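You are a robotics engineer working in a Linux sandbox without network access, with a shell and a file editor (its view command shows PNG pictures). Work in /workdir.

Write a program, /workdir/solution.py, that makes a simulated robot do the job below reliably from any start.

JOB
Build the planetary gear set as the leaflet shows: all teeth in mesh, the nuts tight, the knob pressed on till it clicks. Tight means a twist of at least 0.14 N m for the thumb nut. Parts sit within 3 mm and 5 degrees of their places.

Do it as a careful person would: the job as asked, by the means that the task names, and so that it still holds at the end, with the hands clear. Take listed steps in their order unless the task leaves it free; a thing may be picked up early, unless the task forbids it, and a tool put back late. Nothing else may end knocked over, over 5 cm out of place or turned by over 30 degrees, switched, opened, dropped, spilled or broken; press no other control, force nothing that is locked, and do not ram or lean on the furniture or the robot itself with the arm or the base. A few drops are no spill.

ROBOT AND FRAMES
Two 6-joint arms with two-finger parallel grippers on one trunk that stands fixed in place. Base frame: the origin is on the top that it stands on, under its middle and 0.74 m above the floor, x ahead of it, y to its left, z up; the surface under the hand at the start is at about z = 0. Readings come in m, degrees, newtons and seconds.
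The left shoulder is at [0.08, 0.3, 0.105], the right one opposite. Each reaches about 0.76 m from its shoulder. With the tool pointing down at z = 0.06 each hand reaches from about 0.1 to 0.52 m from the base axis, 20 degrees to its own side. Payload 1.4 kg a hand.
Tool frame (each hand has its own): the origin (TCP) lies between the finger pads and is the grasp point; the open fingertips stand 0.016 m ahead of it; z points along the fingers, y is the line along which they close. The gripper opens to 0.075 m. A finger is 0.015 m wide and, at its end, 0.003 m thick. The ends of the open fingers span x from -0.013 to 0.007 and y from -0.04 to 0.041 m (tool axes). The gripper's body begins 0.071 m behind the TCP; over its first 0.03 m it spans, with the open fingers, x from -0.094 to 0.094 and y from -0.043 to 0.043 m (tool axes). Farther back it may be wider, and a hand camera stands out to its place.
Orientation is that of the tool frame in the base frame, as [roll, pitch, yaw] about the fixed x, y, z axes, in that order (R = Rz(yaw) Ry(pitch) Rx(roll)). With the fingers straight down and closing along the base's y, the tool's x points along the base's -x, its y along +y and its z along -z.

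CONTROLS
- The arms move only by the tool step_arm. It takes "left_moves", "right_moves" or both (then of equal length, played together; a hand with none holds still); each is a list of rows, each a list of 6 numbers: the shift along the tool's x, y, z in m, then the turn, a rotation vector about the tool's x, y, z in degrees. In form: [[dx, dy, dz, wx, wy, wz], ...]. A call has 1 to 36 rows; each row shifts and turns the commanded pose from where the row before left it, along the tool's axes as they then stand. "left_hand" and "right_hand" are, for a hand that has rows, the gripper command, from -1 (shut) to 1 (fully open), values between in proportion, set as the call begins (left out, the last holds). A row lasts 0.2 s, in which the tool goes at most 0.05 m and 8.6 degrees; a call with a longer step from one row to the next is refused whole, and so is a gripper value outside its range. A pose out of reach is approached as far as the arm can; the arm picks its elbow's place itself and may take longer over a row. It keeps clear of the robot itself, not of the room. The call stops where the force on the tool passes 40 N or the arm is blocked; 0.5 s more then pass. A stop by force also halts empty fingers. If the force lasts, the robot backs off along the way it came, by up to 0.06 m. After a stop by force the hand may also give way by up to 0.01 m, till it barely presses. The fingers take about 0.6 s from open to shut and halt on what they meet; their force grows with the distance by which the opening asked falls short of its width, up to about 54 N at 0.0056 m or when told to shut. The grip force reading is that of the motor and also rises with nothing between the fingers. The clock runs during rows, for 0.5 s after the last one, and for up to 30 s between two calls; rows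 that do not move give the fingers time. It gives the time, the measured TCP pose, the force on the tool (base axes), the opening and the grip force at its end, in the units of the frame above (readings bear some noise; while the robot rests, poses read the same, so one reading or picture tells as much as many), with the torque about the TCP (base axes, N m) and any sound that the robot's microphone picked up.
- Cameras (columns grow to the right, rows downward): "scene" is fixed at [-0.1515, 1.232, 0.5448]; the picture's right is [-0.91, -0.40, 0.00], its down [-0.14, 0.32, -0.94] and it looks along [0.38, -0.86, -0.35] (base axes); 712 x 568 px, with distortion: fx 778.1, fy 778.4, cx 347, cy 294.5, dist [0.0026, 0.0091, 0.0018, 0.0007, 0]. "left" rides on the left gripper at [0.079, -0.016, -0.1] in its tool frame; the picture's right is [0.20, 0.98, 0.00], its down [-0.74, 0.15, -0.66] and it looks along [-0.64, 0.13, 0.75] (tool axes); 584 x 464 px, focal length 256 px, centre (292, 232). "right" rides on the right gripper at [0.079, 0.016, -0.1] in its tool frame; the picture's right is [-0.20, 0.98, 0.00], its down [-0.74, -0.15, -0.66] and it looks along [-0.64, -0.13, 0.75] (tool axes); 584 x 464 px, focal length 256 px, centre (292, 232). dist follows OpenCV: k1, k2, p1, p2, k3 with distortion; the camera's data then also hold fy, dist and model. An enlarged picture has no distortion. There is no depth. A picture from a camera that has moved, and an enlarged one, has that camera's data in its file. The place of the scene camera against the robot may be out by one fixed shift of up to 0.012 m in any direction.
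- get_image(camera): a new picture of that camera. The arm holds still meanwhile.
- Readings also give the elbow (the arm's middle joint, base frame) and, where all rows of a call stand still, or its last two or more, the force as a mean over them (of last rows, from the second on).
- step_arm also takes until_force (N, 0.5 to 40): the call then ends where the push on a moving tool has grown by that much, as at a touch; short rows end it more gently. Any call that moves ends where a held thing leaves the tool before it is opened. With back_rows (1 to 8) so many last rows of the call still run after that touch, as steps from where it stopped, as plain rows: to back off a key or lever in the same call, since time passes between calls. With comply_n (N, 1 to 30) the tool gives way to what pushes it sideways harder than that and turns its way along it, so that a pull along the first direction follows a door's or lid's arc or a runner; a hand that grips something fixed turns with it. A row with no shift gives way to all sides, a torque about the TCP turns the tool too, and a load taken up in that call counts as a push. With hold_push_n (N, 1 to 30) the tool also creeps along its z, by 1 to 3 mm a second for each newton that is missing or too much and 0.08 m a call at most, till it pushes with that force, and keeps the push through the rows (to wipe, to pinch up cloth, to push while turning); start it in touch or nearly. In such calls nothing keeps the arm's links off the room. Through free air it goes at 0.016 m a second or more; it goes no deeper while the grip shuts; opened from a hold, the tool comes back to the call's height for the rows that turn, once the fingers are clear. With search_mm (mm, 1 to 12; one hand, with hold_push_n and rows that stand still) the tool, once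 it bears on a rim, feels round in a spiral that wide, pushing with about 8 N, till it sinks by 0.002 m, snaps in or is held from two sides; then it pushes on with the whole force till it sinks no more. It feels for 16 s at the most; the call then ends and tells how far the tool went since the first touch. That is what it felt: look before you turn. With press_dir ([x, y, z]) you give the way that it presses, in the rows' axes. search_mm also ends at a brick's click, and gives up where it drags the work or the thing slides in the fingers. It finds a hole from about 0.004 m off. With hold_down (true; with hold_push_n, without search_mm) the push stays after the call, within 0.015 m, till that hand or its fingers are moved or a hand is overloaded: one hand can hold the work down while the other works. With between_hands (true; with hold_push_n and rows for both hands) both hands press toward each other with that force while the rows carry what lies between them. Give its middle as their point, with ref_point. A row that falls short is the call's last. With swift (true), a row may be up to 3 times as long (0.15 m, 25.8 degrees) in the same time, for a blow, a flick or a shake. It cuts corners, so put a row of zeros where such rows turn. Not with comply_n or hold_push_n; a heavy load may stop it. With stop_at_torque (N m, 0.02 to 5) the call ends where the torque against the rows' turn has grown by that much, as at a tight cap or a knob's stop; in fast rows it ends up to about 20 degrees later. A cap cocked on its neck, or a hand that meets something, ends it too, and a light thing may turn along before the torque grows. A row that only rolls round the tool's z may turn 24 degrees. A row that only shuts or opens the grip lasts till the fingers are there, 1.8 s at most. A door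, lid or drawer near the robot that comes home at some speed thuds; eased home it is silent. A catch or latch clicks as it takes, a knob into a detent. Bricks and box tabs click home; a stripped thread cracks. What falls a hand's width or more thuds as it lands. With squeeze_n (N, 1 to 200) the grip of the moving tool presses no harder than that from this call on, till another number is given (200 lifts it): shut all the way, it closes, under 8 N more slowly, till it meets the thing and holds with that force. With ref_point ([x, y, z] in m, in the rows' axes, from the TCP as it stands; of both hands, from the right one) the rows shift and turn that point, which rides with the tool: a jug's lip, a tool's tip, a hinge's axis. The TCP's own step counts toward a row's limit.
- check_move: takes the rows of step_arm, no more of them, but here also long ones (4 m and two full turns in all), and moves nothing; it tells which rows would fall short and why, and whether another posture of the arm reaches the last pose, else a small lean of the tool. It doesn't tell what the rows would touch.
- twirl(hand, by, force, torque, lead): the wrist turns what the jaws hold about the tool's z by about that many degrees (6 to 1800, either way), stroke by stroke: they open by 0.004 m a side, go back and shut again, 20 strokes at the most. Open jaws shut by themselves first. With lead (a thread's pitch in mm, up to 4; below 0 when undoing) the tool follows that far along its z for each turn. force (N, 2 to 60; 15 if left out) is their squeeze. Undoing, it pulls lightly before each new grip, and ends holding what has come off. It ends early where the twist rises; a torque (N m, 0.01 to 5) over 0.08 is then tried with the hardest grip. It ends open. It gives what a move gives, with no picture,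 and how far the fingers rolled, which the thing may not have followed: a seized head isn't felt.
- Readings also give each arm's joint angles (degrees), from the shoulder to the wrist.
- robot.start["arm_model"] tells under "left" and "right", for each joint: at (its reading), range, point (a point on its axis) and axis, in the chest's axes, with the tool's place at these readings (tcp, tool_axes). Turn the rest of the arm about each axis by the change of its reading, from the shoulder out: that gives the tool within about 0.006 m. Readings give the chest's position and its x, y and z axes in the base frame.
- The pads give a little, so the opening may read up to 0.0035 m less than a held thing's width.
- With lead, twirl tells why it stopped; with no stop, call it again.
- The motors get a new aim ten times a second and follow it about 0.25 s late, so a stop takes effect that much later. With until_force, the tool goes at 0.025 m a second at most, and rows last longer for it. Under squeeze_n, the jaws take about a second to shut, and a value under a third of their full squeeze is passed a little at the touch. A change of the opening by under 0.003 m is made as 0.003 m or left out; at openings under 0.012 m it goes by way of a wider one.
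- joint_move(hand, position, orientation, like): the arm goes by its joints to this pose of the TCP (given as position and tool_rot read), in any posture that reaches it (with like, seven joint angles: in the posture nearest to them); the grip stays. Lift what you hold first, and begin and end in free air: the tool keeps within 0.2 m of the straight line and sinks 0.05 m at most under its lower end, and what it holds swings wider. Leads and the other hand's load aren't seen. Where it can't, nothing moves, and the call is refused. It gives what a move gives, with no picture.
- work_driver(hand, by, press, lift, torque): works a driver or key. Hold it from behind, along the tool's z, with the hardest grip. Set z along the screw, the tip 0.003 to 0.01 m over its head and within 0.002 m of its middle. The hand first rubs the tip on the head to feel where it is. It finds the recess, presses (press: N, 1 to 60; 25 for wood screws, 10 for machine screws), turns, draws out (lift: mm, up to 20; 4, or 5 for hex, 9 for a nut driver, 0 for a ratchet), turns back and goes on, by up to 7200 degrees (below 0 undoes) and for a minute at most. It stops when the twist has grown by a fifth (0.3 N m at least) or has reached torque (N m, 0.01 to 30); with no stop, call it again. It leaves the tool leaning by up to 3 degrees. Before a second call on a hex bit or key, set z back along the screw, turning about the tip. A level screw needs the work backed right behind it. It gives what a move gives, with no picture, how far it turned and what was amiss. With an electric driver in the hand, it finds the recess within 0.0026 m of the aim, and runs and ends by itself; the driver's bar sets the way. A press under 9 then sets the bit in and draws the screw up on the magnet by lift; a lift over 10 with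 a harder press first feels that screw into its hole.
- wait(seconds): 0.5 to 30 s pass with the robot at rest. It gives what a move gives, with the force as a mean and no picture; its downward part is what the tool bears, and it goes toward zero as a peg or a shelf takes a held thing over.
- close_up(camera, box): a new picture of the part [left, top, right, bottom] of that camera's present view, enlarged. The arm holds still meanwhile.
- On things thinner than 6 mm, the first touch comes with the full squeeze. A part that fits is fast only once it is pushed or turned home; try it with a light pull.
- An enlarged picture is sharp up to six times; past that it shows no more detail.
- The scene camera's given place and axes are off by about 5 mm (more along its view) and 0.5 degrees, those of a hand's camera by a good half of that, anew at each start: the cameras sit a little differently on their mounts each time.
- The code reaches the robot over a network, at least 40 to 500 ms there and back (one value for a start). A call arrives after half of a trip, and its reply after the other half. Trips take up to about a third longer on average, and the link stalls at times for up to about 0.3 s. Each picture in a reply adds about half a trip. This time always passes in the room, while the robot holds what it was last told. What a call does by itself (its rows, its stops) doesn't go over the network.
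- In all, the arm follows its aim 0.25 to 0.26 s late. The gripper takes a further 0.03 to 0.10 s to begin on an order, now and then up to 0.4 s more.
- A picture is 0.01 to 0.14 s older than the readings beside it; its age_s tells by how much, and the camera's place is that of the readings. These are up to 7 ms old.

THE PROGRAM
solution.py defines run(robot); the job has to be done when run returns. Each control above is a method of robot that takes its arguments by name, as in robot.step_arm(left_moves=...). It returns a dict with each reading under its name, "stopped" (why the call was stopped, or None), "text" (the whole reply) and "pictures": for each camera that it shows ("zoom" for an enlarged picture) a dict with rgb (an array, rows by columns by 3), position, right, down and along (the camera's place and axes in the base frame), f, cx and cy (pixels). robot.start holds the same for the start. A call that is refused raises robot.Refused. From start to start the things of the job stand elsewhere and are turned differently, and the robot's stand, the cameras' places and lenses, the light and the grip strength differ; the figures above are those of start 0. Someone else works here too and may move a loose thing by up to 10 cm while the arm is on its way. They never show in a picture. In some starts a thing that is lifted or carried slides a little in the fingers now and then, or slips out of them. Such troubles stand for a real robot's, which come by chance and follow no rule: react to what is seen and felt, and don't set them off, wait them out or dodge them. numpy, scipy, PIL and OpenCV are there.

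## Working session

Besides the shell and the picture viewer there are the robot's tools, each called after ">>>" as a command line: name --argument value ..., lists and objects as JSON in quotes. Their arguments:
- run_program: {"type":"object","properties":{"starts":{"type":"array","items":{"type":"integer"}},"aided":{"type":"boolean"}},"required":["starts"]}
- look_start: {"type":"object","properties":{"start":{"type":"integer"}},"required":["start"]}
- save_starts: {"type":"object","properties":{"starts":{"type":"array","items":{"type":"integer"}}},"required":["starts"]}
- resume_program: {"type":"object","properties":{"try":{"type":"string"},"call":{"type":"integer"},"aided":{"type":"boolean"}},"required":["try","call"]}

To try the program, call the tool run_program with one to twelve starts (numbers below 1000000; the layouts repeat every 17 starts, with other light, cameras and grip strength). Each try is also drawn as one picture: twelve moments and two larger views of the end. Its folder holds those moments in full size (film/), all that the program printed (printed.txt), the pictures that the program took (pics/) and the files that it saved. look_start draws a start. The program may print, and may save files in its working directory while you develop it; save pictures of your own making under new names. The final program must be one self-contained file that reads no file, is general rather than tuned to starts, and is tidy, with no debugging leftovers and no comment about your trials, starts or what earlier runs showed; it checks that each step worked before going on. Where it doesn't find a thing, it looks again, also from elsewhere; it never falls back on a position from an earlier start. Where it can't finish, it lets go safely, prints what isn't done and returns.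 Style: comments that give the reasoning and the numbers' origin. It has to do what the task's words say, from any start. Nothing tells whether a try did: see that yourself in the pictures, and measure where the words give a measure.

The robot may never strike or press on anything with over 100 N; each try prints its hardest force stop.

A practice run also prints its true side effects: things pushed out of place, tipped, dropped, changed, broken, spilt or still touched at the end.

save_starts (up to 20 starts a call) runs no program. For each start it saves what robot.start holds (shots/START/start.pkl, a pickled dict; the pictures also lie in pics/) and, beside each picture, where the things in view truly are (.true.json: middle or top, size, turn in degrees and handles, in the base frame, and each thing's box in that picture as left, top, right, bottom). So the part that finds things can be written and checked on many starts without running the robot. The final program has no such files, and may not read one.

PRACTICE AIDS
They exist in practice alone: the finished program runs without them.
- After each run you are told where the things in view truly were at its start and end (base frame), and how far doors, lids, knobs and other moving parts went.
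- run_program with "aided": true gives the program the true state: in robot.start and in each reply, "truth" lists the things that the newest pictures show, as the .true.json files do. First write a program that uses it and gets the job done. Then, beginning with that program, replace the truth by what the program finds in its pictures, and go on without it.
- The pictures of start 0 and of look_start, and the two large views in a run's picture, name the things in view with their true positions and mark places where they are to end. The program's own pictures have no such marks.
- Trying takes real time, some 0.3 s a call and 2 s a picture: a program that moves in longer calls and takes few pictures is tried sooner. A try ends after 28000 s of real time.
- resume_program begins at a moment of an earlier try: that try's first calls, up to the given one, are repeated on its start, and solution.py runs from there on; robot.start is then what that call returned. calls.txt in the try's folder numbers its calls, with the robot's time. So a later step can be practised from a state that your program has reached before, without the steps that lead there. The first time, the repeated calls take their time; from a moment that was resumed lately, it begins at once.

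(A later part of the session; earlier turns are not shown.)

```bash
cd /workdir; cat $(ls -d runs/* | tail -1)/printed.txt; ls $(ls -d runs/* | tail -1)/pics | wc -l
```

```text
/workdir/runs/004_start16 ['.link', 'solution.py', 'printed.txt', 'pics'] True 2
zero wall 0.41 t 0.8 [0.3968, 0.2965, 0.114] [-179.8, -1.3, 179.9] [-0.6, 0.7, -0.9] [0.4, 25.6, 0.0, 75.8, 79.8, 89.8, 0.3] None []
t: 0.8
left_position: [0.3968, 0.2965, 0.114]
left_tool_rot: [-179.8, -1.3, 179.9]
left_force: [-0.6, 0.7, -0.9]
left_mean force: [0.04, 0.29, 0.1]
left_wrist_torque: [0.03, 0.03, 0.04]
left_grip_width: 0.0749
left_grip_force: 0.1
left_joint angles: [0.4, 25.6, 0.0, 75.8, 79.8, 89.8, 0.3]
left_elbow: [0.194, 0.2989, 0.343]
right_position: [0.3979, -0.2972, 0.1207]
right_tool_rot: [179.9, -1.6, 179.6]
right_force: [-0.4, -0.5, 0.2]
right_mean force: [-0.08, 0.21, 0.14]
right_wrist_torque: [0.01, 0.02, -0.01]
right_grip_width: 0.0749
right_grip_force: 0.2
right_joint angles: [0.3, 26.3, 0.0, 73.4, 81.9, 89.9, 0.7]
right_elbow: [0.1971, -0.299, 0.342]
left joints allow a turn about the tool's z of: [120.0, -120.0]
chest position: [-0.0001, 0.0001, 0.105]
chest axes: [[1.0, 0.0, 0.0], [0.0, 1.0, 0.0], [0.0, 0.0, 1.0]]
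dict_keys(['stopped', 'text', 't', 'left_position', 'left_tool_rot', 'left_force', 'left_mean force', 'left_wrist_torque', 'left_grip_width', 'left_grip_force', 'left_joint angles', 'left_elbow', 'right_position', 'right_tool_rot', 'right_force', 'right_mean force', 'right_wrist_torque', 'right_grip_width', 'right_grip_force', 'right_joint angles', 'right_elbow', "left joints allow a turn about the tool's z of", 'chest position', 'chest axes', 'pictures'])
zero wall 0.40 t 1.5 [0.3968, 0.2965, 0.114] [-179.8, -1.3, 179.9] [0.8, -0.7, 0.3] [0.4, 25.6, 0.0, 75.8, 79.8, 89.8, 0.3] None []
up wall 0.53 t 2.5 [0.3965, 0.2968, 0.1485] [-179.8, -0.9, -180.0] [-1.9, 0.6, -1.9] [0.4, 26.1, 0.0, 67.2, 87.6, 89.8, 0.3] None []
zero wall 0.55 t 3.7 [0.3966, 0.2968, 0.1484] [-179.8, -0.9, 179.9] [-0.9, 0.2, -1.1] [0.4, 26.1, 0.0, 67.2, 87.6, 89.8, 0.3] None []
x+1 wall 0.36 t 4.4 [0.3961, 0.2965, 0.1474] [-179.8, -1.0, 179.9] [4.9, 0.4, 2.7] [0.4, 26.1, 0.0, 67.5, 87.4, 89.8, 0.4] None []
x+1 wall 0.39 t 5.2 [0.3957, 0.2966, 0.1474] [-179.8, -1.1, 179.9] [1.7, -0.6, 0.8] [0.4, 26.1, 0.0, 67.5, 87.5, 89.8, 0.3] None []
x+1 wall 0.65 t 6.0 [0.3943, 0.2966, 0.1469] [-179.8, -1.3, 179.9] [1.7, 0.2, 1.1] [0.4, 25.9, 0.0, 67.9, 87.5, 89.8, 0.3] None []
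x+1 wall 0.43 t 6.7 [0.3936, 0.2966, 0.1466] [-179.8, -1.3, 179.9] [1.3, -0.6, 0.0] [0.4, 25.7, 0.0, 68.2, 87.4, 89.8, 0.3] None []
x+1 wall 0.43 t 7.5 [0.3928, 0.2961, 0.1463] [-179.8, -1.3, 179.9] [6.2, 0.3, 2.4] [0.5, 25.5, 0.0, 68.7, 87.2, 89.8, 0.3] None []
x+1 wall 0.43 t 8.3 [0.3916, 0.2964, 0.1464] [-179.8, -1.3, 179.9] [2.9, 0.2, 1.6] [0.4, 25.2, 0.0, 69.1, 87.0, 89.8, 0.3] None []
x+1 wall 0.41 t 9.0 [0.3902, 0.297, 0.1467] [-179.8, -1.3, 180.0] [2.9, -0.5, 2.8] [0.4, 24.8, 0.0, 69.6, 86.9, 89.8, 0.3] None []
x+1 wall 0.40 t 9.8 [0.3893, 0.2966, 0.1467] [-179.8, -1.3, 179.9] [1.8, -0.1, 0.7] [0.4, 24.6, 0.0, 69.8, 86.9, 89.8, 0.3] None []
x-1 wall 0.42 t 10.6 [0.3893, 0.2975, 0.1467] [-179.8, -1.3, 180.0] [1.2, -0.7, 1.6] [0.3, 24.6, 0.0, 69.8, 86.9, 89.8, 0.3] None []
x-1 wall 0.67 t 11.3 [0.3894, 0.2966, 0.1468] [-179.8, -1.3, 179.9] [0.4, -0.7, -0.4] [0.4, 24.6, 0.0, 69.8, 86.9, 89.8, 0.3] None []
x-1 wall 0.41 t 12.1 [0.391, 0.2966, 0.1481] [-179.8, -1.0, 179.9] [-1.2, -0.1, -0.1] [0.4, 24.7, 0.0, 69.3, 87.0, 89.8, 0.3] None []
x-1 wall 0.43 t 12.8 [0.3923, 0.2964, 0.1475] [-179.8, -0.9, 179.9] [-1.1, -0.2, -1.2] [0.4, 25.0, 0.0, 68.9, 87.0, 89.8, 0.3] None []
x-1 wall 0.42 t 13.6 [0.3932, 0.2967, 0.1483] [-179.8, -0.9, 179.9] [-1.1, 0.1, -0.4] [0.4, 25.2, 0.0, 68.6, 87.1, 89.8, 0.3] None []
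x-1 wall 0.42 t 14.4 [0.3946, 0.2967, 0.1485] [-179.8, -0.9, 179.9] [-1.0, 0.3, -0.7] [0.4, 25.6, 0.0, 68.0, 87.3, 89.8, 0.3] None []
x-1 wall 0.42 t 15.2 [0.3958, 0.2964, 0.148] [-179.8, -0.9, 179.9] [-4.4, -0.1, -2.4] [0.4, 25.9, 0.0, 67.5, 87.5, 89.8, 0.3] None []
x-1 wall 0.42 t 15.9 [0.3955, 0.2968, 0.1482] [-179.8, -1.0, 179.9] [-2.3, 0.4, -0.1] [0.4, 25.9, 0.0, 67.5, 87.6, 89.8, 0.3] None []
y+1 wall 0.77 t 16.8 [0.3973, 0.2974, 0.149] [-179.8, -0.8, -180.0] [3.0, -0.4, 0.7] [0.3, 26.3, 0.0, 66.8, 87.8, 89.8, 0.3] None []
y+1 wall 0.41 t 17.5 [0.3973, 0.2972, 0.1489] [-179.8, -0.9, -180.0] [0.2, 0.5, -0.1] [0.3, 26.3, 0.0, 66.8, 87.8, 89.8, 0.3] None []
y+1 wall 0.39 t 18.3 [0.3965, 0.2987, 0.148] [-179.8, -1.1, -180.0] [-5.3, 0.4, -1.8] [0.1, 26.3, 0.0, 66.9, 87.8, 89.8, 0.1] None []
y+1 wall 0.37 t 19.1 [0.3966, 0.2999, 0.1483] [-179.8, -1.1, -180.0] [-1.1, -0.7, -0.2] [-0.1, 26.3, 0.0, 66.9, 87.8, 89.8, -0.1] None []
y+1 wall 0.39 t 19.8 [0.3966, 0.3009, 0.1482] [-179.8, -1.1, -180.0] [-1.1, -0.4, -0.1] [-0.3, 26.3, 0.0, 66.9, 87.8, 89.8, -0.2] None []
y+1 wall 0.37 t 20.6 [0.3966, 0.3025, 0.1482] [-179.8, -1.1, -180.0] [-1.1, -0.7, 0.5] [-0.5, 26.3, 0.0, 66.9, 87.8, 89.8, -0.4] None []
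y+1 wall 0.36 t 21.4 [0.3966, 0.3024, 0.1482] [-179.8, -1.1, -180.0] [0.2, -1.0, -0.9] [-0.5, 26.3, 0.0, 66.9, 87.8, 89.8, -0.4] None []
y+1 wall 0.72 t 22.1 [0.3966, 0.3035, 0.1483] [-179.8, -1.1, -180.0] [-0.8, -0.2, -0.6] [-0.7, 26.3, 0.0, 66.9, 87.8, 89.8, -0.6] None []
y-1 wall 0.38 t 23.0 [0.3967, 0.3027, 0.1477] [-179.8, -1.1, 179.9] [-3.7, 0.4, -2.0] [-0.5, 26.3, 0.0, 67.1, 87.7, 89.8, -0.6] None []
y-1 wall 0.35 t 23.8 [0.3968, 0.3032, 0.1478] [-179.8, -1.1, -180.0] [1.0, 0.2, -0.2] [-0.6, 26.3, 0.0, 67.1, 87.7, 89.8, -0.6] None []
y-1 wall 0.35 t 24.5 [0.3967, 0.3026, 0.1478] [-179.8, -1.0, 180.0] [-0.9, 0.3, -0.5] [-0.5, 26.3, 0.0, 67.1, 87.7, 89.8, -0.5] None []
y-1 wall 0.36 t 25.3 [0.3969, 0.3017, 0.1476] [-179.8, -1.1, -180.0] [-0.5, 0.4, 0.2] [-0.4, 26.3, 0.0, 67.1, 87.7, 89.8, -0.4] None []
y-1 wall 0.37 t 26.0 [0.3969, 0.3008, 0.1476] [-179.8, -1.0, 180.0] [0.2, 0.0, 0.1] [-0.2, 26.3, 0.0, 67.1, 87.7, 89.8, -0.3] None []
y-1 wall 0.36 t 26.8 [0.3967, 0.2997, 0.1476] [-179.8, -1.0, 179.9] [0.0, -0.2, -0.4] [0.0, 26.3, 0.0, 67.1, 87.7, 89.8, -0.1] None []
y-1 wall 0.68 t 27.6 [0.3968, 0.2983, 0.1478] [-179.8, -1.0, 179.9] [0.1, 1.1, 0.3] [0.1, 26.3, 0.0, 67.1, 87.7, 89.8, 0.1] None []
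y-1 wall 0.39 t 28.4 [0.397, 0.2973, 0.1475] [-179.8, -1.0, 179.9] [0.3, 0.1, -0.3] [0.3, 26.3, 0.0, 67.1, 87.7, 89.8, 0.2] None []
z+1 wall 0.38 t 29.1 [0.397, 0.2975, 0.147] [-179.8, -1.0, 180.0] [0.4, -0.1, 0.8] [0.3, 26.3, 0.0, 67.2, 87.5, 89.8, 0.2] None []
z+1 wall 0.39 t 29.9 [0.397, 0.2971, 0.1465] [-179.8, -1.0, 180.0] [0.8, -0.2, 0.5] [0.3, 26.3, 0.0, 67.3, 87.4, 89.8, 0.3] None []
z+1 wall 0.37 t 30.7 [0.397, 0.2964, 0.1446] [-179.8, -1.1, 179.9] [0.6, 0.9, -0.4] [0.4, 26.3, 0.0, 67.8, 87.0, 89.7, 0.4] None []
z+1 wall 0.35 t 31.4 [0.3969, 0.2967, 0.1434] [-179.8, -1.2, 179.9] [0.2, 0.7, 0.3] [0.4, 26.3, 0.0, 68.1, 86.8, 89.7, 0.4] None []
z+1 wall 0.36 t 32.2 [0.3971, 0.2969, 0.142] [-179.8, -1.2, -180.0] [0.7, 0.7, 2.0] [0.4, 26.3, 0.0, 68.4, 86.5, 89.8, 0.4] None []
z+1 wall 0.65 t 33.0 [0.397, 0.2969, 0.142] [-179.8, -1.2, -180.0] [1.2, -0.1, 0.4] [0.4, 26.3, 0.0, 68.4, 86.5, 89.8, 0.4] None []
z+1 wall 0.38 t 33.7 [0.3971, 0.2969, 0.1404] [-179.8, -1.3, 180.0] [1.4, 0.1, -0.4] [0.4, 26.3, 0.0, 68.8, 86.2, 89.8, 0.4] None []
z+1 wall 0.38 t 34.5 [0.3971, 0.2969, 0.1387] [-179.8, -1.3, 180.0] [0.9, 0.4, 1.0] [0.4, 26.3, 0.0, 69.2, 85.8, 89.8, 0.4] None []
z-1 wall 0.37 t 35.3 [0.3967, 0.2969, 0.1388] [-179.8, -1.4, 180.0] [0.2, 0.9, -0.4] [0.4, 26.3, 0.0, 69.2, 85.9, 89.8, 0.4] None []
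z-1 wall 0.38 t 36.0 [0.396, 0.2968, 0.1393] [-179.8, -1.5, -180.0] [-0.3, 0.2, 0.0] [0.4, 26.3, 0.0, 69.1, 86.1, 89.8, 0.4] None []
z-1 wall 0.40 t 36.8 [0.3967, 0.2972, 0.141] [-179.8, -1.3, -180.0] [2.5, -0.2, 0.8] [0.4, 26.3, 0.0, 68.7, 86.3, 89.8, 0.4] None []
z-1 wall 0.38 t 37.6 [0.3967, 0.2968, 0.1421] [-179.8, -1.3, -180.0] [-0.1, 0.5, -0.1] [0.4, 26.3, 0.0, 68.4, 86.6, 89.8, 0.4] None []
z-1 wall 0.61 t 38.3 [0.3965, 0.2968, 0.1423] [-179.8, -1.3, -180.0] [-0.2, 0.6, -1.0] [0.4, 26.3, 0.0, 68.4, 86.6, 89.8, 0.4] None []
z-1 wall 0.33 t 39.1 [0.3974, 0.2967, 0.1451] [-179.8, -1.0, -180.0] [0.5, 0.6, 0.1] [0.4, 26.3, 0.0, 67.6, 87.0, 89.8, 0.4] None []
z-1 wall 0.34 t 39.9 [0.3967, 0.2973, 0.1455] [-179.8, -1.2, -180.0] [-5.2, -0.4, -2.8] [0.3, 26.3, 0.0, 67.6, 87.3, 89.8, 0.3] None []
z-1 wall 0.34 t 40.6 [0.3966, 0.2971, 0.1468] [-179.8, -1.1, -180.0] [-0.2, -0.3, -0.8] [0.3, 26.3, 0.0, 67.3, 87.5, 89.8, 0.4] None []
{'stopped': None, 'text': 'left hand would fall short: row 2 (row 2: joint 4 at its end (1 is at the shoulder); short by 0.38 m and 0.0 degrees; no clear posture reaches the last pose from here)', 'left hand would fall short': 'row 2 (row 2: joint 4 at its end (1 is at the shoulder); short by 0.38 m and 0.0 degrees; no clear posture reaches the last pose from here)', 'pictures': {}} 0.09580159187316895
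go wall 1.13 t 43.2 [0.2956, 0.0571, 0.1512] [-179.3, -1.2, 179.9] [-2.3, 2.5, -0.8] [40.4, 23.2, 0.0, 70.8, 86.4, 88.7, 40.3] None []
taken 0.759483814239502
1.93 times; it has an f, cx and cy of its own 0.40782690048217773
t: 54.0
left_position: [0.2958, 0.057, 0.1513]
left_tool_rot: [-179.3, -1.1, 179.9]
left_force: [-1.0, 0.1, -0.2]
left_mean force: [-1.0, 0.96, -0.57]
left_wrist_torque: [-0.04, 0.02, -0.01]
left_grip_width: 0.0749
left_grip_force: 0.1
left_joint angles: [40.4, 23.2, 0.0, 70.8, 86.4, 88.7, 40.3]
left_elbow: [0.1539, 0.22, 0.348]
right_position: [0.3979, -0.2974, 0.1208]
right_tool_rot: [179.9, -1.6, 179.6]
right_force: [0.2, -0.8, -0.5]
right_mean force: [0.02, 0.09, 0.02]
right_wrist_torque: [0.01, 0.01, -0.01]
right_grip_width: 0.0749
right_grip_force: 0.1
right_joint angles: [0.3, 26.3, 0.0, 73.4, 81.9, 89.9, 0.7]
right_elbow: [0.1971, -0.299, 0.342]
chest position: [-0.0001, 0.0001, 0.105]
chest axes: [[1.0, 0.0, 0.0], [0.0, 1.0, 0.0], [0.0, 0.0, 1.0]] 4.18015456199646
Traceback (most recent call last):
  File "solution.py", line 24, in run
    t0=time.time(); r=robot.joint_move(hand='left',position=[0.3,0.2,0.2],orientation=[180,0,180]); print(r['text'],time.time()-t0)
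                      ~~~~~~~~~~~~~~~~^^^^^^^^^^^^^^^^^^^^^^^^^^^^^^^^^^^^^^^^^^^^^^^^^^^^^^^^^^^^
Refused: it found no way there; nothing moved
10
```

```bash
cd /workdir; cat > dev/kin.py <<'E'
import numpy as np
from scipy.spatial.transform import Rotation as Rot
J=[0,1,3,4,5,6]
def rodr(a,t):
    K=np.array([[0,-a[2],a[1]],[a[2],0,-a[0]],[-a[1],a[0],0]])
    return np.eye(3)+np.sin(t)*K+(1-np.cos(t))*K@K
class Kin:
    def __init__(s,m,chest=(0,0,0.105)):
        s.q0=np.radians(np.array(m['at'])[J]); s.lim=np.radians(np.array(m['range'])[J])
        s.p=np.array(m['point'])[J]+chest; a=np.array(m['axis'])[J]; s.a=a/np.linalg.norm(a,axis=1)[:,None]
        s.tcp=np.array(m['tcp'])+chest; s.R0=Rot.from_matrix(np.array(m['tool_axes']).T).as_matrix()
    def fk(s,q,full=False):
        R=np.eye(3);t=np.zeros(3);P=[];A=[]
        for i in range(6):
            P.append(R@s.p[i]+t);A.append(R@s.a[i])
            Ri=rodr(s.a[i],q[i]-s.q0[i]); t=t+R@(s.p[i]-Ri@s.p[i]); R=R@Ri
        if full: return R@s.tcp+t,R@s.R0,np.array(P),np.array(A)
        return R@s.tcp+t,R@s.R0
E
python3 - <<'E'
import sys; sys.path.insert(0,'dev')
from kin import *
import pickle
np.set_printoptions(precision=4,suppress=True)
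for s in (16,2,5):
  d=pickle.load(open(f'shots/{s}/start.pkl','rb'))
  for h in('left','right'):
    k=Kin(d['arm_model'][h])
    p,R,P,A=k.fk(np.radians([0,0,90,0,90,0]),True)
    print(h,p,R.ravel());
    if s==16: print(P);print(A)
d=pickle.load(open(f'shots/16/start.pkl','rb'))
k=Kin(d['arm_model']['left'])
for q in ([40.4, 23.2, 70.8, 86.4, 88.7, 40.3],[0.4, 26.1, 67.2, 87.6, 89.8, 0.3]):
    p,R=k.fk(np.radians(q)); print(p,Rot.from_matrix(R).as_euler('xyz',degrees=True))
E
```

```text
left [0.5653 0.3    0.3851] [ 0.0001  0.      1.      0.0001  1.     -0.     -1.      0.0001  0.0001]
[[0.06   0.3    0.0641]
 [0.08   0.2999 0.105 ]
 [0.08   0.3    0.3691]
 [0.3249 0.3    0.4291]
 [0.399  0.3    0.4686]
 [0.4343 0.3    0.4291]]
[[ 0.      0.     -1.    ]
 [ 0.0001  1.      0.    ]
 [ 0.0001  1.     -0.    ]
 [ 0.0001  1.      0.    ]
 [-0.0001 -0.      1.    ]
 [-1.      0.     -0.0001]]
right [ 0.5653 -0.3001  0.385 ] [-0.0001  0.0002  1.     -0.      1.     -0.0002 -1.     -0.     -0.0001]
[[ 0.06   -0.3     0.0641]
 [ 0.08   -0.3     0.105 ]
 [ 0.08   -0.3     0.369 ]
 [ 0.325  -0.3     0.429 ]
 [ 0.399  -0.3     0.4685]
 [ 0.4343 -0.3     0.429 ]]
[[ 0.      0.      1.    ]
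 [ 0.      1.      0.    ]
 [ 0.      1.     -0.    ]
 [ 0.      1.     -0.    ]
 [-0.0001 -0.     -1.    ]
 [ 1.     -0.0001 -0.0001]]
left [0.5653 0.3    0.3852] [ 0.0001 -0.0001  1.      0.0001  1.      0.0001 -1.      0.0001  0.0001]
right [ 0.5653 -0.3     0.385 ] [-0.0002 -0.0001  1.      0.      1.      0.0001 -1.      0.     -0.0002]
left [0.5653 0.3    0.3851] [ 0.  0.  1. -0.  1. -0. -1. -0.  0.]
right [ 0.5654 -0.2999  0.385 ] [-0.     -0.0001  1.     -0.      1.      0.0001 -1.     -0.     -0.    ]
[0.296  0.0568 0.1511] [-179.2643   -1.1384  179.8901]
[0.3964 0.2968 0.1483] [-179.8074   -0.8931  179.893 ]
```

>>> save_starts --starts '[17,18,26,34]'

```text
shots/17: start.pkl, pics/000_scene.true.json, pics/000_right.true.json, pics/000_left.true.json
shots/18: start.pkl, pics/000_scene.true.json, pics/000_right.true.json, pics/000_left.true.json
shots/26: start.pkl, pics/000_scene.true.json, pics/000_right.true.json, pics/000_left.true.json
shots/34: start.pkl, pics/000_scene.true.json, pics/000_right.true.json, pics/000_left.true.json
```

```bash
cd /workdir; python3 - <<'E'
import json,pickle
for s in (0,17,34,1,18,9,26):
    d=pickle.load(open(f'shots/{s}/start.pkl','rb'))
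    T=json.load(open(f'shots/{s}/pics/000_scene.true.json'))['things']
    print(s,d['pictures']['scene']['position'],d['right_position'],[(t['name'][:6],t['centre'][:2],t['yaw']) for t in T[:4]])
E
ls runs/004_start16/pics
```

```text
0 [-0.1515  1.232   0.5448] [0.3983, -0.2976, 0.1204] [('gear s', [0.32, 0.087], -87.0), ('short ', [0.435, 0.359], -168.0), ('sealed', [0.42, 0.491], 102.0), ('planet', [0.343, 0.309], -128.0)]
17 [-0.17    0.8485  0.4706] [0.3978, -0.2976, 0.1201] [('gear s', [0.32, 0.087], -87.0), ('short ', [0.435, 0.359], -168.0), ('sealed', [0.42, 0.491], 102.0), ('planet', [0.343, 0.309], -128.0)]
34 [-0.1839  0.868   0.378 ] [0.398, -0.2976, 0.1204] [('gear s', [0.32, 0.087], -87.0), ('short ', [0.435, 0.359], -168.0), ('sealed', [0.42, 0.491], 102.0), ('planet', [0.343, 0.309], -128.0)]
1 [ 0.4788 -1.2494  0.3383] [0.3982, -0.297, 0.119] [('gear s', [0.463, -0.307], -46.0), ('short ', [0.284, 0.039], 84.0), ('sealed', [0.221, -0.179], 16.0), ('planet', [0.285, -0.241], -33.0)]
18 [ 0.7166 -1.5369  0.551 ] [0.3982, -0.2971, 0.1191] [('gear s', [0.463, -0.307], -46.0), ('short ', [0.284, 0.039], 84.0), ('sealed', [0.221, -0.179], 16.0), ('planet', [0.285, -0.241], -33.0)]
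9 [ 0.6859 -1.3135  0.4654] [0.1869, -0.6275, 0.1197] [('gear s', [0.187, -0.414], 66.0), ('short ', [0.267, -0.528], -11.0), ('sealed', [0.436, -0.293], 124.0), ('sun ge', [0.376, -0.16], -76.0)]
26 [ 0.8695 -1.638   0.428 ] [0.1869, -0.6277, 0.1196] [('gear s', [0.187, -0.414], 66.0), ('short ', [0.267, -0.528], -11.0), ('sealed', [0.436, -0.293], 124.0), ('planet', [0.035, -0.144], -71.0)]
000_left.json
000_left.png
000_right.json
000_right.png
000_scene.json
000_scene.png
063_left.json
063_left.png
064_zoom.json
064_zoom.png
```

```bash
cd /workdir; cat > dev/base.py <<'E'
import numpy as np, cv2, pickle, time
from scipy.spatial.transform import Rotation as Rot
np.set_printoptions(precision=4,suppress=True,linewidth=170)
rad=np.radians; deg=np.degrees
def Rx(a): c,s=np.cos(a),np.sin(a); return np.array([[1,0,0],[0,c,-s],[0,s,c]])
def Ry(a): c,s=np.cos(a),np.sin(a); return np.array([[c,0,s],[0,1,0],[-s,0,c]])
def Rz(a): c,s=np.cos(a),np.sin(a); return np.array([[c,-s,0],[s,c,0],[0,0,1]])
def expm(v): return cv2.Rodrigues(np.asarray(v,float))[0]
def logm(R): return Rot.from_matrix(R).as_rotvec()
def wrap(a,p=2*np.pi): return (a+p/2)%p-p/2
TOOL0=np.array([[0,0,1.],[0,1,0],[-1,0,0]])
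LIM=rad(np.array([[-148,173],[-88,118],[2,175],[-88,88],[2,178],[-118,118]]))
SIDE={'left':1,'right':-1}
def fk(side,q,full=False):
    b=np.array([0.06,0.3*side,0.105]); R1=Rz(-side*q[0]); p2=b+R1@[0.02,0,0]
    R2=R1@Ry(q[1]); p3=p2+R2@[0,0,0.264]
    R3=R2@Ry(q[2]-np.pi/2); p4=p3+R3@[0.245,0,0.06]
    R4=R3@Ry(q[3]); p5=p4+R4@[0.074,0,0]
    R5=R4@Rz(side*(q[4]-np.pi/2)); R6=R5@Rx(-side*q[5])
    p=p5+R6@[0.1663,0,-0.044]; R=R6@TOOL0
    if full: return p,R,np.array([b,p2,p3,p4,p5,p5]),np.array([[0,0,-side],R1[:,1],R1[:,1],R1[:,1],side*R4[:,2],-side*R5[:,0]])
    return p,R
def ik(side,p,R):
    w=p-R@[0.044,0,0.1663]-[0.06,0.3*side,0.105]
    az=np.arctan2(w[1],w[0]); M=Rz(-az)@R@TOOL0.T
    a5=np.arcsin(np.clip(M[1,0],-1,1)); ph=np.arctan2(-M[2,0],M[0,0])
    if ph<-np.pi/2: ph+=2*np.pi
    a6=np.arctan2(-M[1,2],M[1,1])
    u=np.hypot(w[0],w[1])-0.02-0.074*np.cos(ph); v=w[2]+0.074*np.sin(ph)
    L1,L2=0.264,np.hypot(0.245,0.06); d=np.hypot(u,v)
    if d>L1+L2 or d<0.03: return None
    q2=np.arctan2(u,v)-np.arccos((L1*L1+d*d-L2*L2)/(2*L1*d))
    bend=np.pi-np.arccos((L1*L1+L2*L2-d*d)/(2*L1*L2))
    q3=bend+np.arctan2(0.06,0.245)
    return np.array([-side*az,q2,q3,ph-(q2+q3-np.pi/2),np.pi/2+side*a5,-side*a6])
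def margin(q): return -1 if q is None else min((q-LIM[:,0]).min(),(LIM[:,1]-q).min())
def down(yaw,tilt=0.,az=None):
    """fingers down; yaw = direction in which the camera looks; tilt outward toward az"""
    R=Rz(yaw)@np.diag([-1.,1,-1])
    az=yaw if az is None else az
    return Rz(az)@Ry(-tilt)@Rz(-az)@R
class Arm:
    def __init__(s,robot,name):
        s.robot=robot;s.name=name;s.side=SIDE[name];s.base=np.array([0.06,0.3*s.side]);s.take(robot.start)
    def take(s,r):
        n=s.name
        if n+'_position' in r:
            s.r=r;s.p=np.array(r[n+'_position']);s.R=Rot.from_euler('xyz',r[n+'_tool_rot'],degrees=True).as_matrix()
            s.q=rad(np.array(r[n+'_joint angles'])[[0,1,3,4,5,6]]);s.width=r[n+'_grip_width'];s.F=np.array(r[n+'_force'])
        return r
    def step(s,rows,hand=None,**k):
        k[s.name+'_moves']=[[float(x) for x in r] for r in rows]
        if hand is not None:k[s.name+'_hand']=float(hand)
        return s.take(s.robot.step_arm(**k))
    def rows(s,poses,p=None,R=None):
        p=s.p if p is None else p;R=s.R if R is None else R;out=[]
        for P,Q in poses:
            out.append(np.r_[R.T@(P-p),deg(logm(R.T@Q))]);p,R=P,Q
        return out
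    def line(s,P,Q,v=0.03,w=7):
        a=logm(s.R.T@Q);n=int(max(1,np.ceil(np.linalg.norm(P-s.p)/v),np.ceil(deg(np.linalg.norm(a))/w)))
        return [(s.p+(P-s.p)*i/n,s.R@expm(a*i/n)) for i in range(1,n+1)]
    def goto(s,P,Q,v=0.03,hand=None,**k):
        rows=s.rows(s.line(np.array(P,float),Q,v))
        for i in range(0,len(rows),36): r=s.step(rows[i:i+36],hand,**k)
        return r
    def jgoto(s,P,Q,hand=None):
        q0=ik(s.side,s.p,s.R);q1=ik(s.side,np.array(P,float),Q)
        assert margin(q1)>0,(P,None if q1 is None else deg(q1))
        n=1
        while True:
            poses=[fk(s.side,q0+(q1-q0)*i/n) for i in range(1,n+1)];rows=s.rows(poses)
            if max(max(np.linalg.norm(r[:3])/0.04,np.linalg.norm(r[3:])/8) for r in rows)<1:break
            n+=1
        for i in range(0,len(rows),36): r=s.step(rows[i:i+36],hand)
        return r
    def az(s,P): return np.arctan2(P[1]-s.base[1],P[0]-s.base[0])
CAM={'left':(np.array([0.079,-0.016,-0.1]),np.array([[0.20,0.98,0],[-0.74,0.15,-0.66],[-0.64,0.13,0.75]]).T),
     'right':(np.array([0.079,0.016,-0.1]),np.array([[-0.20,0.98,0],[-0.74,-0.15,-0.66],[-0.64,-0.13,0.75]]).T)}
def camR(p): return Rot.from_matrix(np.array([p['right'],p['down'],p['along']]).T).as_matrix()
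def proj(p,X):
    c=(np.asarray(X,float)-p['position'])@camR(p)
    return np.stack([p['f']*c[...,0]/c[...,2]+p['cx'],p['f']*c[...,1]/c[...,2]+p['cy']],-1)
def zoom(robot,arm,X,z):
    c,Rc=CAM[arm.name];x=(np.array(X)-arm.p-arm.R@c)@(arm.R@Rc)
    u,v=256*x[0]/x[2]+292,256*x[1]/x[2]+232;w,h=292/z,232/z
    u=np.clip(u,w,584-w);v=np.clip(v,h,464-h)
    return robot.close_up(camera=arm.name,box=[int(u-w),int(v-h),int(u+w),int(v+h)])['pictures']['zoom']
E
python3 - <<'E'
import sys; sys.path.insert(0,'dev')
from base import *
for sd,q in ((1,[40.4, 23.2, 70.8, 86.4, 88.7, 40.3]),(-1,[30,20,70,50,60,40])):
    p,R=fk(sd,rad(np.array(q))); print(p,Rot.from_matrix(R).as_euler('xyz',degrees=True),deg(ik(sd,p,R)))
from kin import Kin
d=pickle.load(open(f'shots/16/start.pkl','rb'));k=Kin(d['arm_model']['right']);print(k.fk(rad(np.array([30,20,70,50,60,40]))),R)
# workspace: highest z for tool tilt, r
for t in (0,15,30,45,60):
  for yaw in (0,90):
    out=[]
    for r in np.arange(0.05,0.8,0.05):
        zs=[z for z in np.arange(0,0.5,0.005) if margin(ik(1,np.array([0.06+r,0.3,z]),down(rad(yaw),rad(t),0)))>rad(1)]
        out.append('%3d-%3d'%(zs[0]*1000,zs[-1]*1000) if zs else '   -   ')
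    print(t,yaw,' '.join(out))
E
```

```text
[0.296  0.0568 0.151 ] [-179.2672   -1.1459  179.8972] [40.4 23.2 70.8 86.4 88.7 40.3]
[0.405  0.0235 0.2352] [133.195   14.2529 174.9459] [30. 20. 70. 50. 60. 40.]
(array([0.4051, 0.0234, 0.2352]), array([[-0.9654, -0.1184,  0.2322],
       [ 0.0855,  0.6977,  0.7112],
       [-0.2462,  0.7065, -0.6635]])) [[-0.9655 -0.1185  0.2321]
 [ 0.0854  0.6976  0.7113]
 [-0.2462  0.7066 -0.6634]]
0 0   0-110   0-140   0-165   0-170   0-170   0-160   0-140   0-105   0- 45    -       -       -       -       -       -   
0 90   0- 80   0-120   0-150   0-165   0-175   0-170   0-160   0-135   0-100   0- 30    -       -       -       -       -   
15 0   0-120   0-175   0-205   0-225   0-230   0-230   0-220   0-195   0-160   0- 90    -       -       -       -       -   
15 90   0- 65   0-145   0-190   0-220   0-235   0-245   0-240   0-225   0-200   0-160   0- 85    -       -       -       -   
30 0  30-140   0-215   0-260   0-285   0-300   0-300   0-295   0-280   0-250   0-200   0-130   0- 10    -       -       -   
30 90   0- 35   0-125   0-240   0-285   0-310   0-320   0-320   0-310   0-295   0-260   0-205   0-125    -       -       -   
45 0    -     65-280   0-325   0-355   0-370   0-375   0-370   0-355   0-330   0-290   0-240   0-170   0- 60    -       -   
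45 90   0- 45   0- 50  15-270  20-360   0-390   0-400   0-405   0-395   0-375   0-345   0-300   0-245   0-165   0-  0    -   
60 0    -       -    105-405  40-430  25-445   0-445   0-440   0-425   0-400   0-370   0-330   0-280   0-210   0- 95    -   
60 90    -      0- 55  40-190  70-440  70-470  30-480   0-480   0-465   0-445   0-420   0-385   0-340   0-275   0-190    -   
```

```bash
cd /workdir; cat > solution.py <<'E'
import sys; sys.path.insert(0,'/workdir/dev')
from base import *
def run(robot):
    L=Arm(robot,'left');Rr=Arm(robot,'right');log=[]
    def shot(arm,tag,X,z):
        p=zoom(robot,arm,X,z);log.append(dict(tag=tag,arm=arm.name,pic=p,p=arm.p,R=arm.R,q=arm.q,X=X))
    def visit(arm,tag,X,z,h,back=0.0,dy=0,tilt=0):
        X=np.array(X);a=arm.az(X);y=a+rad(dy)
        P=X+[-back*np.cos(y),-back*np.sin(y),0];P[2]=h
        arm.jgoto(P,down(y,rad(tilt),a));arm.step([[0]*6]*2)
        shot(arm,tag,X,z)
    S=[0.301,0.058,0.03]
    visit(L,'stand',S,1.6,0.125,0.0);shot(L,'stand1',S,1);shot(L,'stand4',[0.301,0.058,0.05],3.5)
    visit(L,'stand',S,1.8,0.125,0.05)
    visit(L,'stand',S,1.8,0.125,0.03,60)
    visit(L,'stand',S,1.8,0.125,0.03,-60)
    for tag,X,z,h in (('short',[0.395,0.181,0.004],6,0.04),('bearing',[0.307,0.18,0.004],5,0.04),('long',[0.345,0.251,0.013],5,0.05),
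        ('planet',[0.361,0.404,0.011],3,0.05),('sun',[0.475,0.407,0.019],3,0.06),('nut',[0.15,0.025,0.007],5,0.04)):
        visit(L,tag,X,z,0.1,-0.03)
        visit(L,tag,X,z,h+0.01,0.02)
        L.goto(L.p*[1,1,0]+[0,0,0.11],L.R)
    L.jgoto([0.3,0.4,0.15],down(0.4));shot(L,'all',[0.3,0.4,0],1)
    for tag,X,z,h in (('ring',[0.52,-0.254,0.009],1.5,0.08),('carrier',[0.278,-0.227,0.004],2,0.05)):
        visit(Rr,tag,X,z,0.12,0.05,0,10)
        visit(Rr,tag,X,z,h+0.01,0.06,0,10)
    pickle.dump(log,open('log.pkl','wb'))
E
cat > dev/last.sh <<'E'
ls -d /workdir/runs/* | tail -${1:-1}
E
chmod +x dev/last.sh
```

```text
(no output)
```

>>> run_program --starts '[16]' --aided true

```text
start 16: the program crashed; ended at 36 s after 42 calls; force stops 0; side effects: none; picture: runs/006_start16/film.png
truly, at the start (base frame, m): gear stand middle [0.301, 0.058, 0.038], turned -92.0 degrees; short spacer middle [0.395, 0.181, 0.004], turned -153.0 degrees; sealed bearing middle [0.334, -0.063, 0.004], turned 50.0 degrees; sun gear middle [0.475, 0.407, 0.019], turned 38.0 degrees; long spacer middle [0.167, 0.166, 0.013], turned 92.0 degrees; short spacer middle [0.472, -0.056, 0.004], turned -159.0 degrees; sealed bearing middle [0.307, 0.18, 0.004], turned 63.0 degrees; ring gear middle [0.52, -0.254, 0.009], turned 27.0 degrees; planet gear middle [0.093, 0.153, 0.011], turned 153.0 degrees; long spacer middle [0.439, -0.014, 0.013], turned -154.0 degrees; short spacer middle [0.148, 0.214, 0.004], turned 166.0 degrees; sealed bearing middle [0.232, 0.452, 0.004], turned 173.0 degrees; planet gear middle [0.361, 0.404, 0.011], turned -79.0 degrees; long spacer middle [0.345, 0.251, 0.013], turned 161.0 degrees; carrier plate middle [0.278, -0.227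, 0.004], turned -101.0 degrees; thumb nut middle [0.15, 0.025, 0.007], turned -111.0 degrees
truly, at the end (base frame, m): gear stand middle [0.301, 0.058, 0.038], turned -92.0 degrees; short spacer middle [0.395, 0.181, 0.004], turned -153.0 degrees; sealed bearing middle [0.334, -0.063, 0.004], turned 50.0 degrees; planet gear middle [0.253, 0.365, 0.011], turned 57.0 degrees; sun gear middle [0.475, 0.407, 0.019], turned 38.0 degrees; long spacer middle [0.167, 0.166, 0.013], turned 92.0 degrees; short spacer middle [0.472, -0.056, 0.004], turned -159.0 degrees; sealed bearing middle [0.307, 0.18, 0.004], turned 63.0 degrees; ring gear middle [0.52, -0.254, 0.009], turned 27.0 degrees; planet gear middle [0.093, 0.153, 0.011], turned 153.0 degrees; long spacer middle [0.439, -0.014, 0.013], turned -154.0 degrees; short spacer middle [0.148, 0.214, 0.004], turned 166.0 degrees; planet gear middle [0.361, 0.404, 0.011], turned -79.0 degrees; long spacer middle [0.345, 0.251, 0.013], turned 161.0 degrees; carrier plate middle [0.278, -0.227, 0.004], turned -101.0 degrees; thumb nut middle [0.15, 0.025, 0.007], turned -111.0 degrees
Traceback (most recent call last):
  File "solution.py", line 19, in run
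    visit(L,tag,X,z,0.1,-0.03)
    ~~~~~^^^^^^^^^^^^^^^^^^^^^
  File "solution.py", line 10, in visit
    arm.jgoto(P,down(y,rad(tilt),a));arm.step([[0]*6]*2)
    ~~~~~~~~~^^^^^^^^^^^^^^^^^^^^^^^
  File "/workdir/dev/base.py", line 69, in jgoto
    assert margin(q1)>0,(P,None if q1 is None else deg(q1))
           ^^^^^^^^^^^^
AssertionError: (array([0.504 , 0.4145, 0.1   ]), None)
```

```bash
cd /workdir; cat > dev/mont.py <<'E'
import cv2,numpy as np
def mont(ims,path,cols=3,size=None,gain=1):
    ims=[cv2.resize(i,size or ims[0].shape[1::-1],interpolation=cv2.INTER_AREA) for i in ims]
    while len(ims)%cols: ims.append(np.zeros_like(ims[0]))
    m=np.vstack([np.hstack(ims[i:i+cols]) for i in range(0,len(ims),cols)])
    if gain!=1: m=(255*(m/255.)**(1/gain)).astype(np.uint8)
    cv2.imwrite(path,m[:,:,::-1])
E
python3 - <<'E'
import sys,glob,pickle; sys.path.insert(0,'dev')
from mont import *
d=sorted(glob.glob('runs/*'))[-1]; log=pickle.load(open(d+'/log.pkl','rb'))
print(d,[(l['tag'],l['pic']['rgb'].shape[:2]) for l in log])
mont([l['pic']['rgb'] for l in log[:6]],'dev/a.png',3,gain=1.3)
mont([l['pic']['rgb'] for l in log[6:18]],'dev/b.png',4,(500,397),gain=1.3)
mont([l['pic']['rgb'] for l in log[18:]],'dev/c.png',3,gain=1.3)
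E
```

```text
Traceback (most recent call last):
  File "<stdin>", line 3, in <module>
FileNotFoundError: [Errno 2] No such file or directory: 'runs/006_start16/log.pkl'
```

View /workdir/dev/a.png

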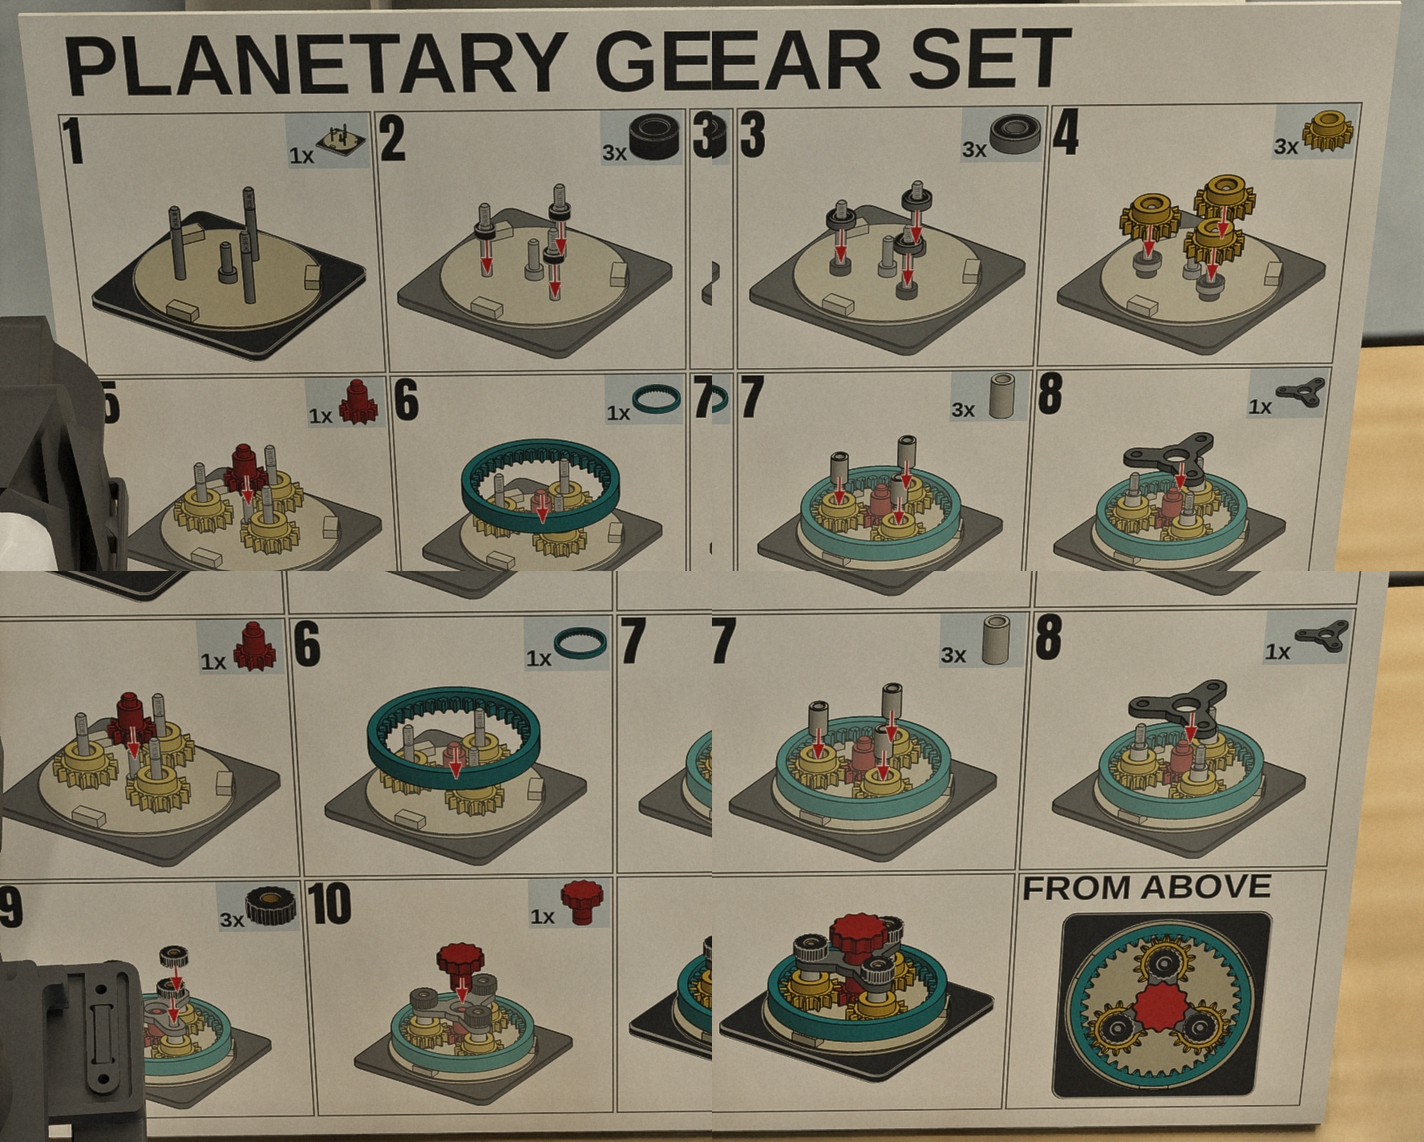

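View /workdir/dev/b.png

```text
The path /workdir/dev/b.png does not exist. Please provide a valid path.
```

View /workdir/dev/c.png

```text
The path /workdir/dev/c.png does not exist. Please provide a valid path.
```

```bash
cd /workdir; python3 - <<'E'
import sys,glob,pickle; sys.path.insert(0,'dev')
from mont import *
d=sorted(glob.glob('runs/*'))[-1]; fs=sorted(glob.glob(d+'/pics/*zoom.png'));print(len(fs))
a=[cv2.imread(f)[:,:,::-1] for f in fs];print([x.shape for x in a][:3])
mont(a[:6],'dev/a.png',3,gain=1.3)
mont(a[6:],'dev/b.png',4,(500,397),gain=1.3)
E
```

```text
14
[(464, 584, 3), (464, 584, 3), (464, 584, 3)]
```

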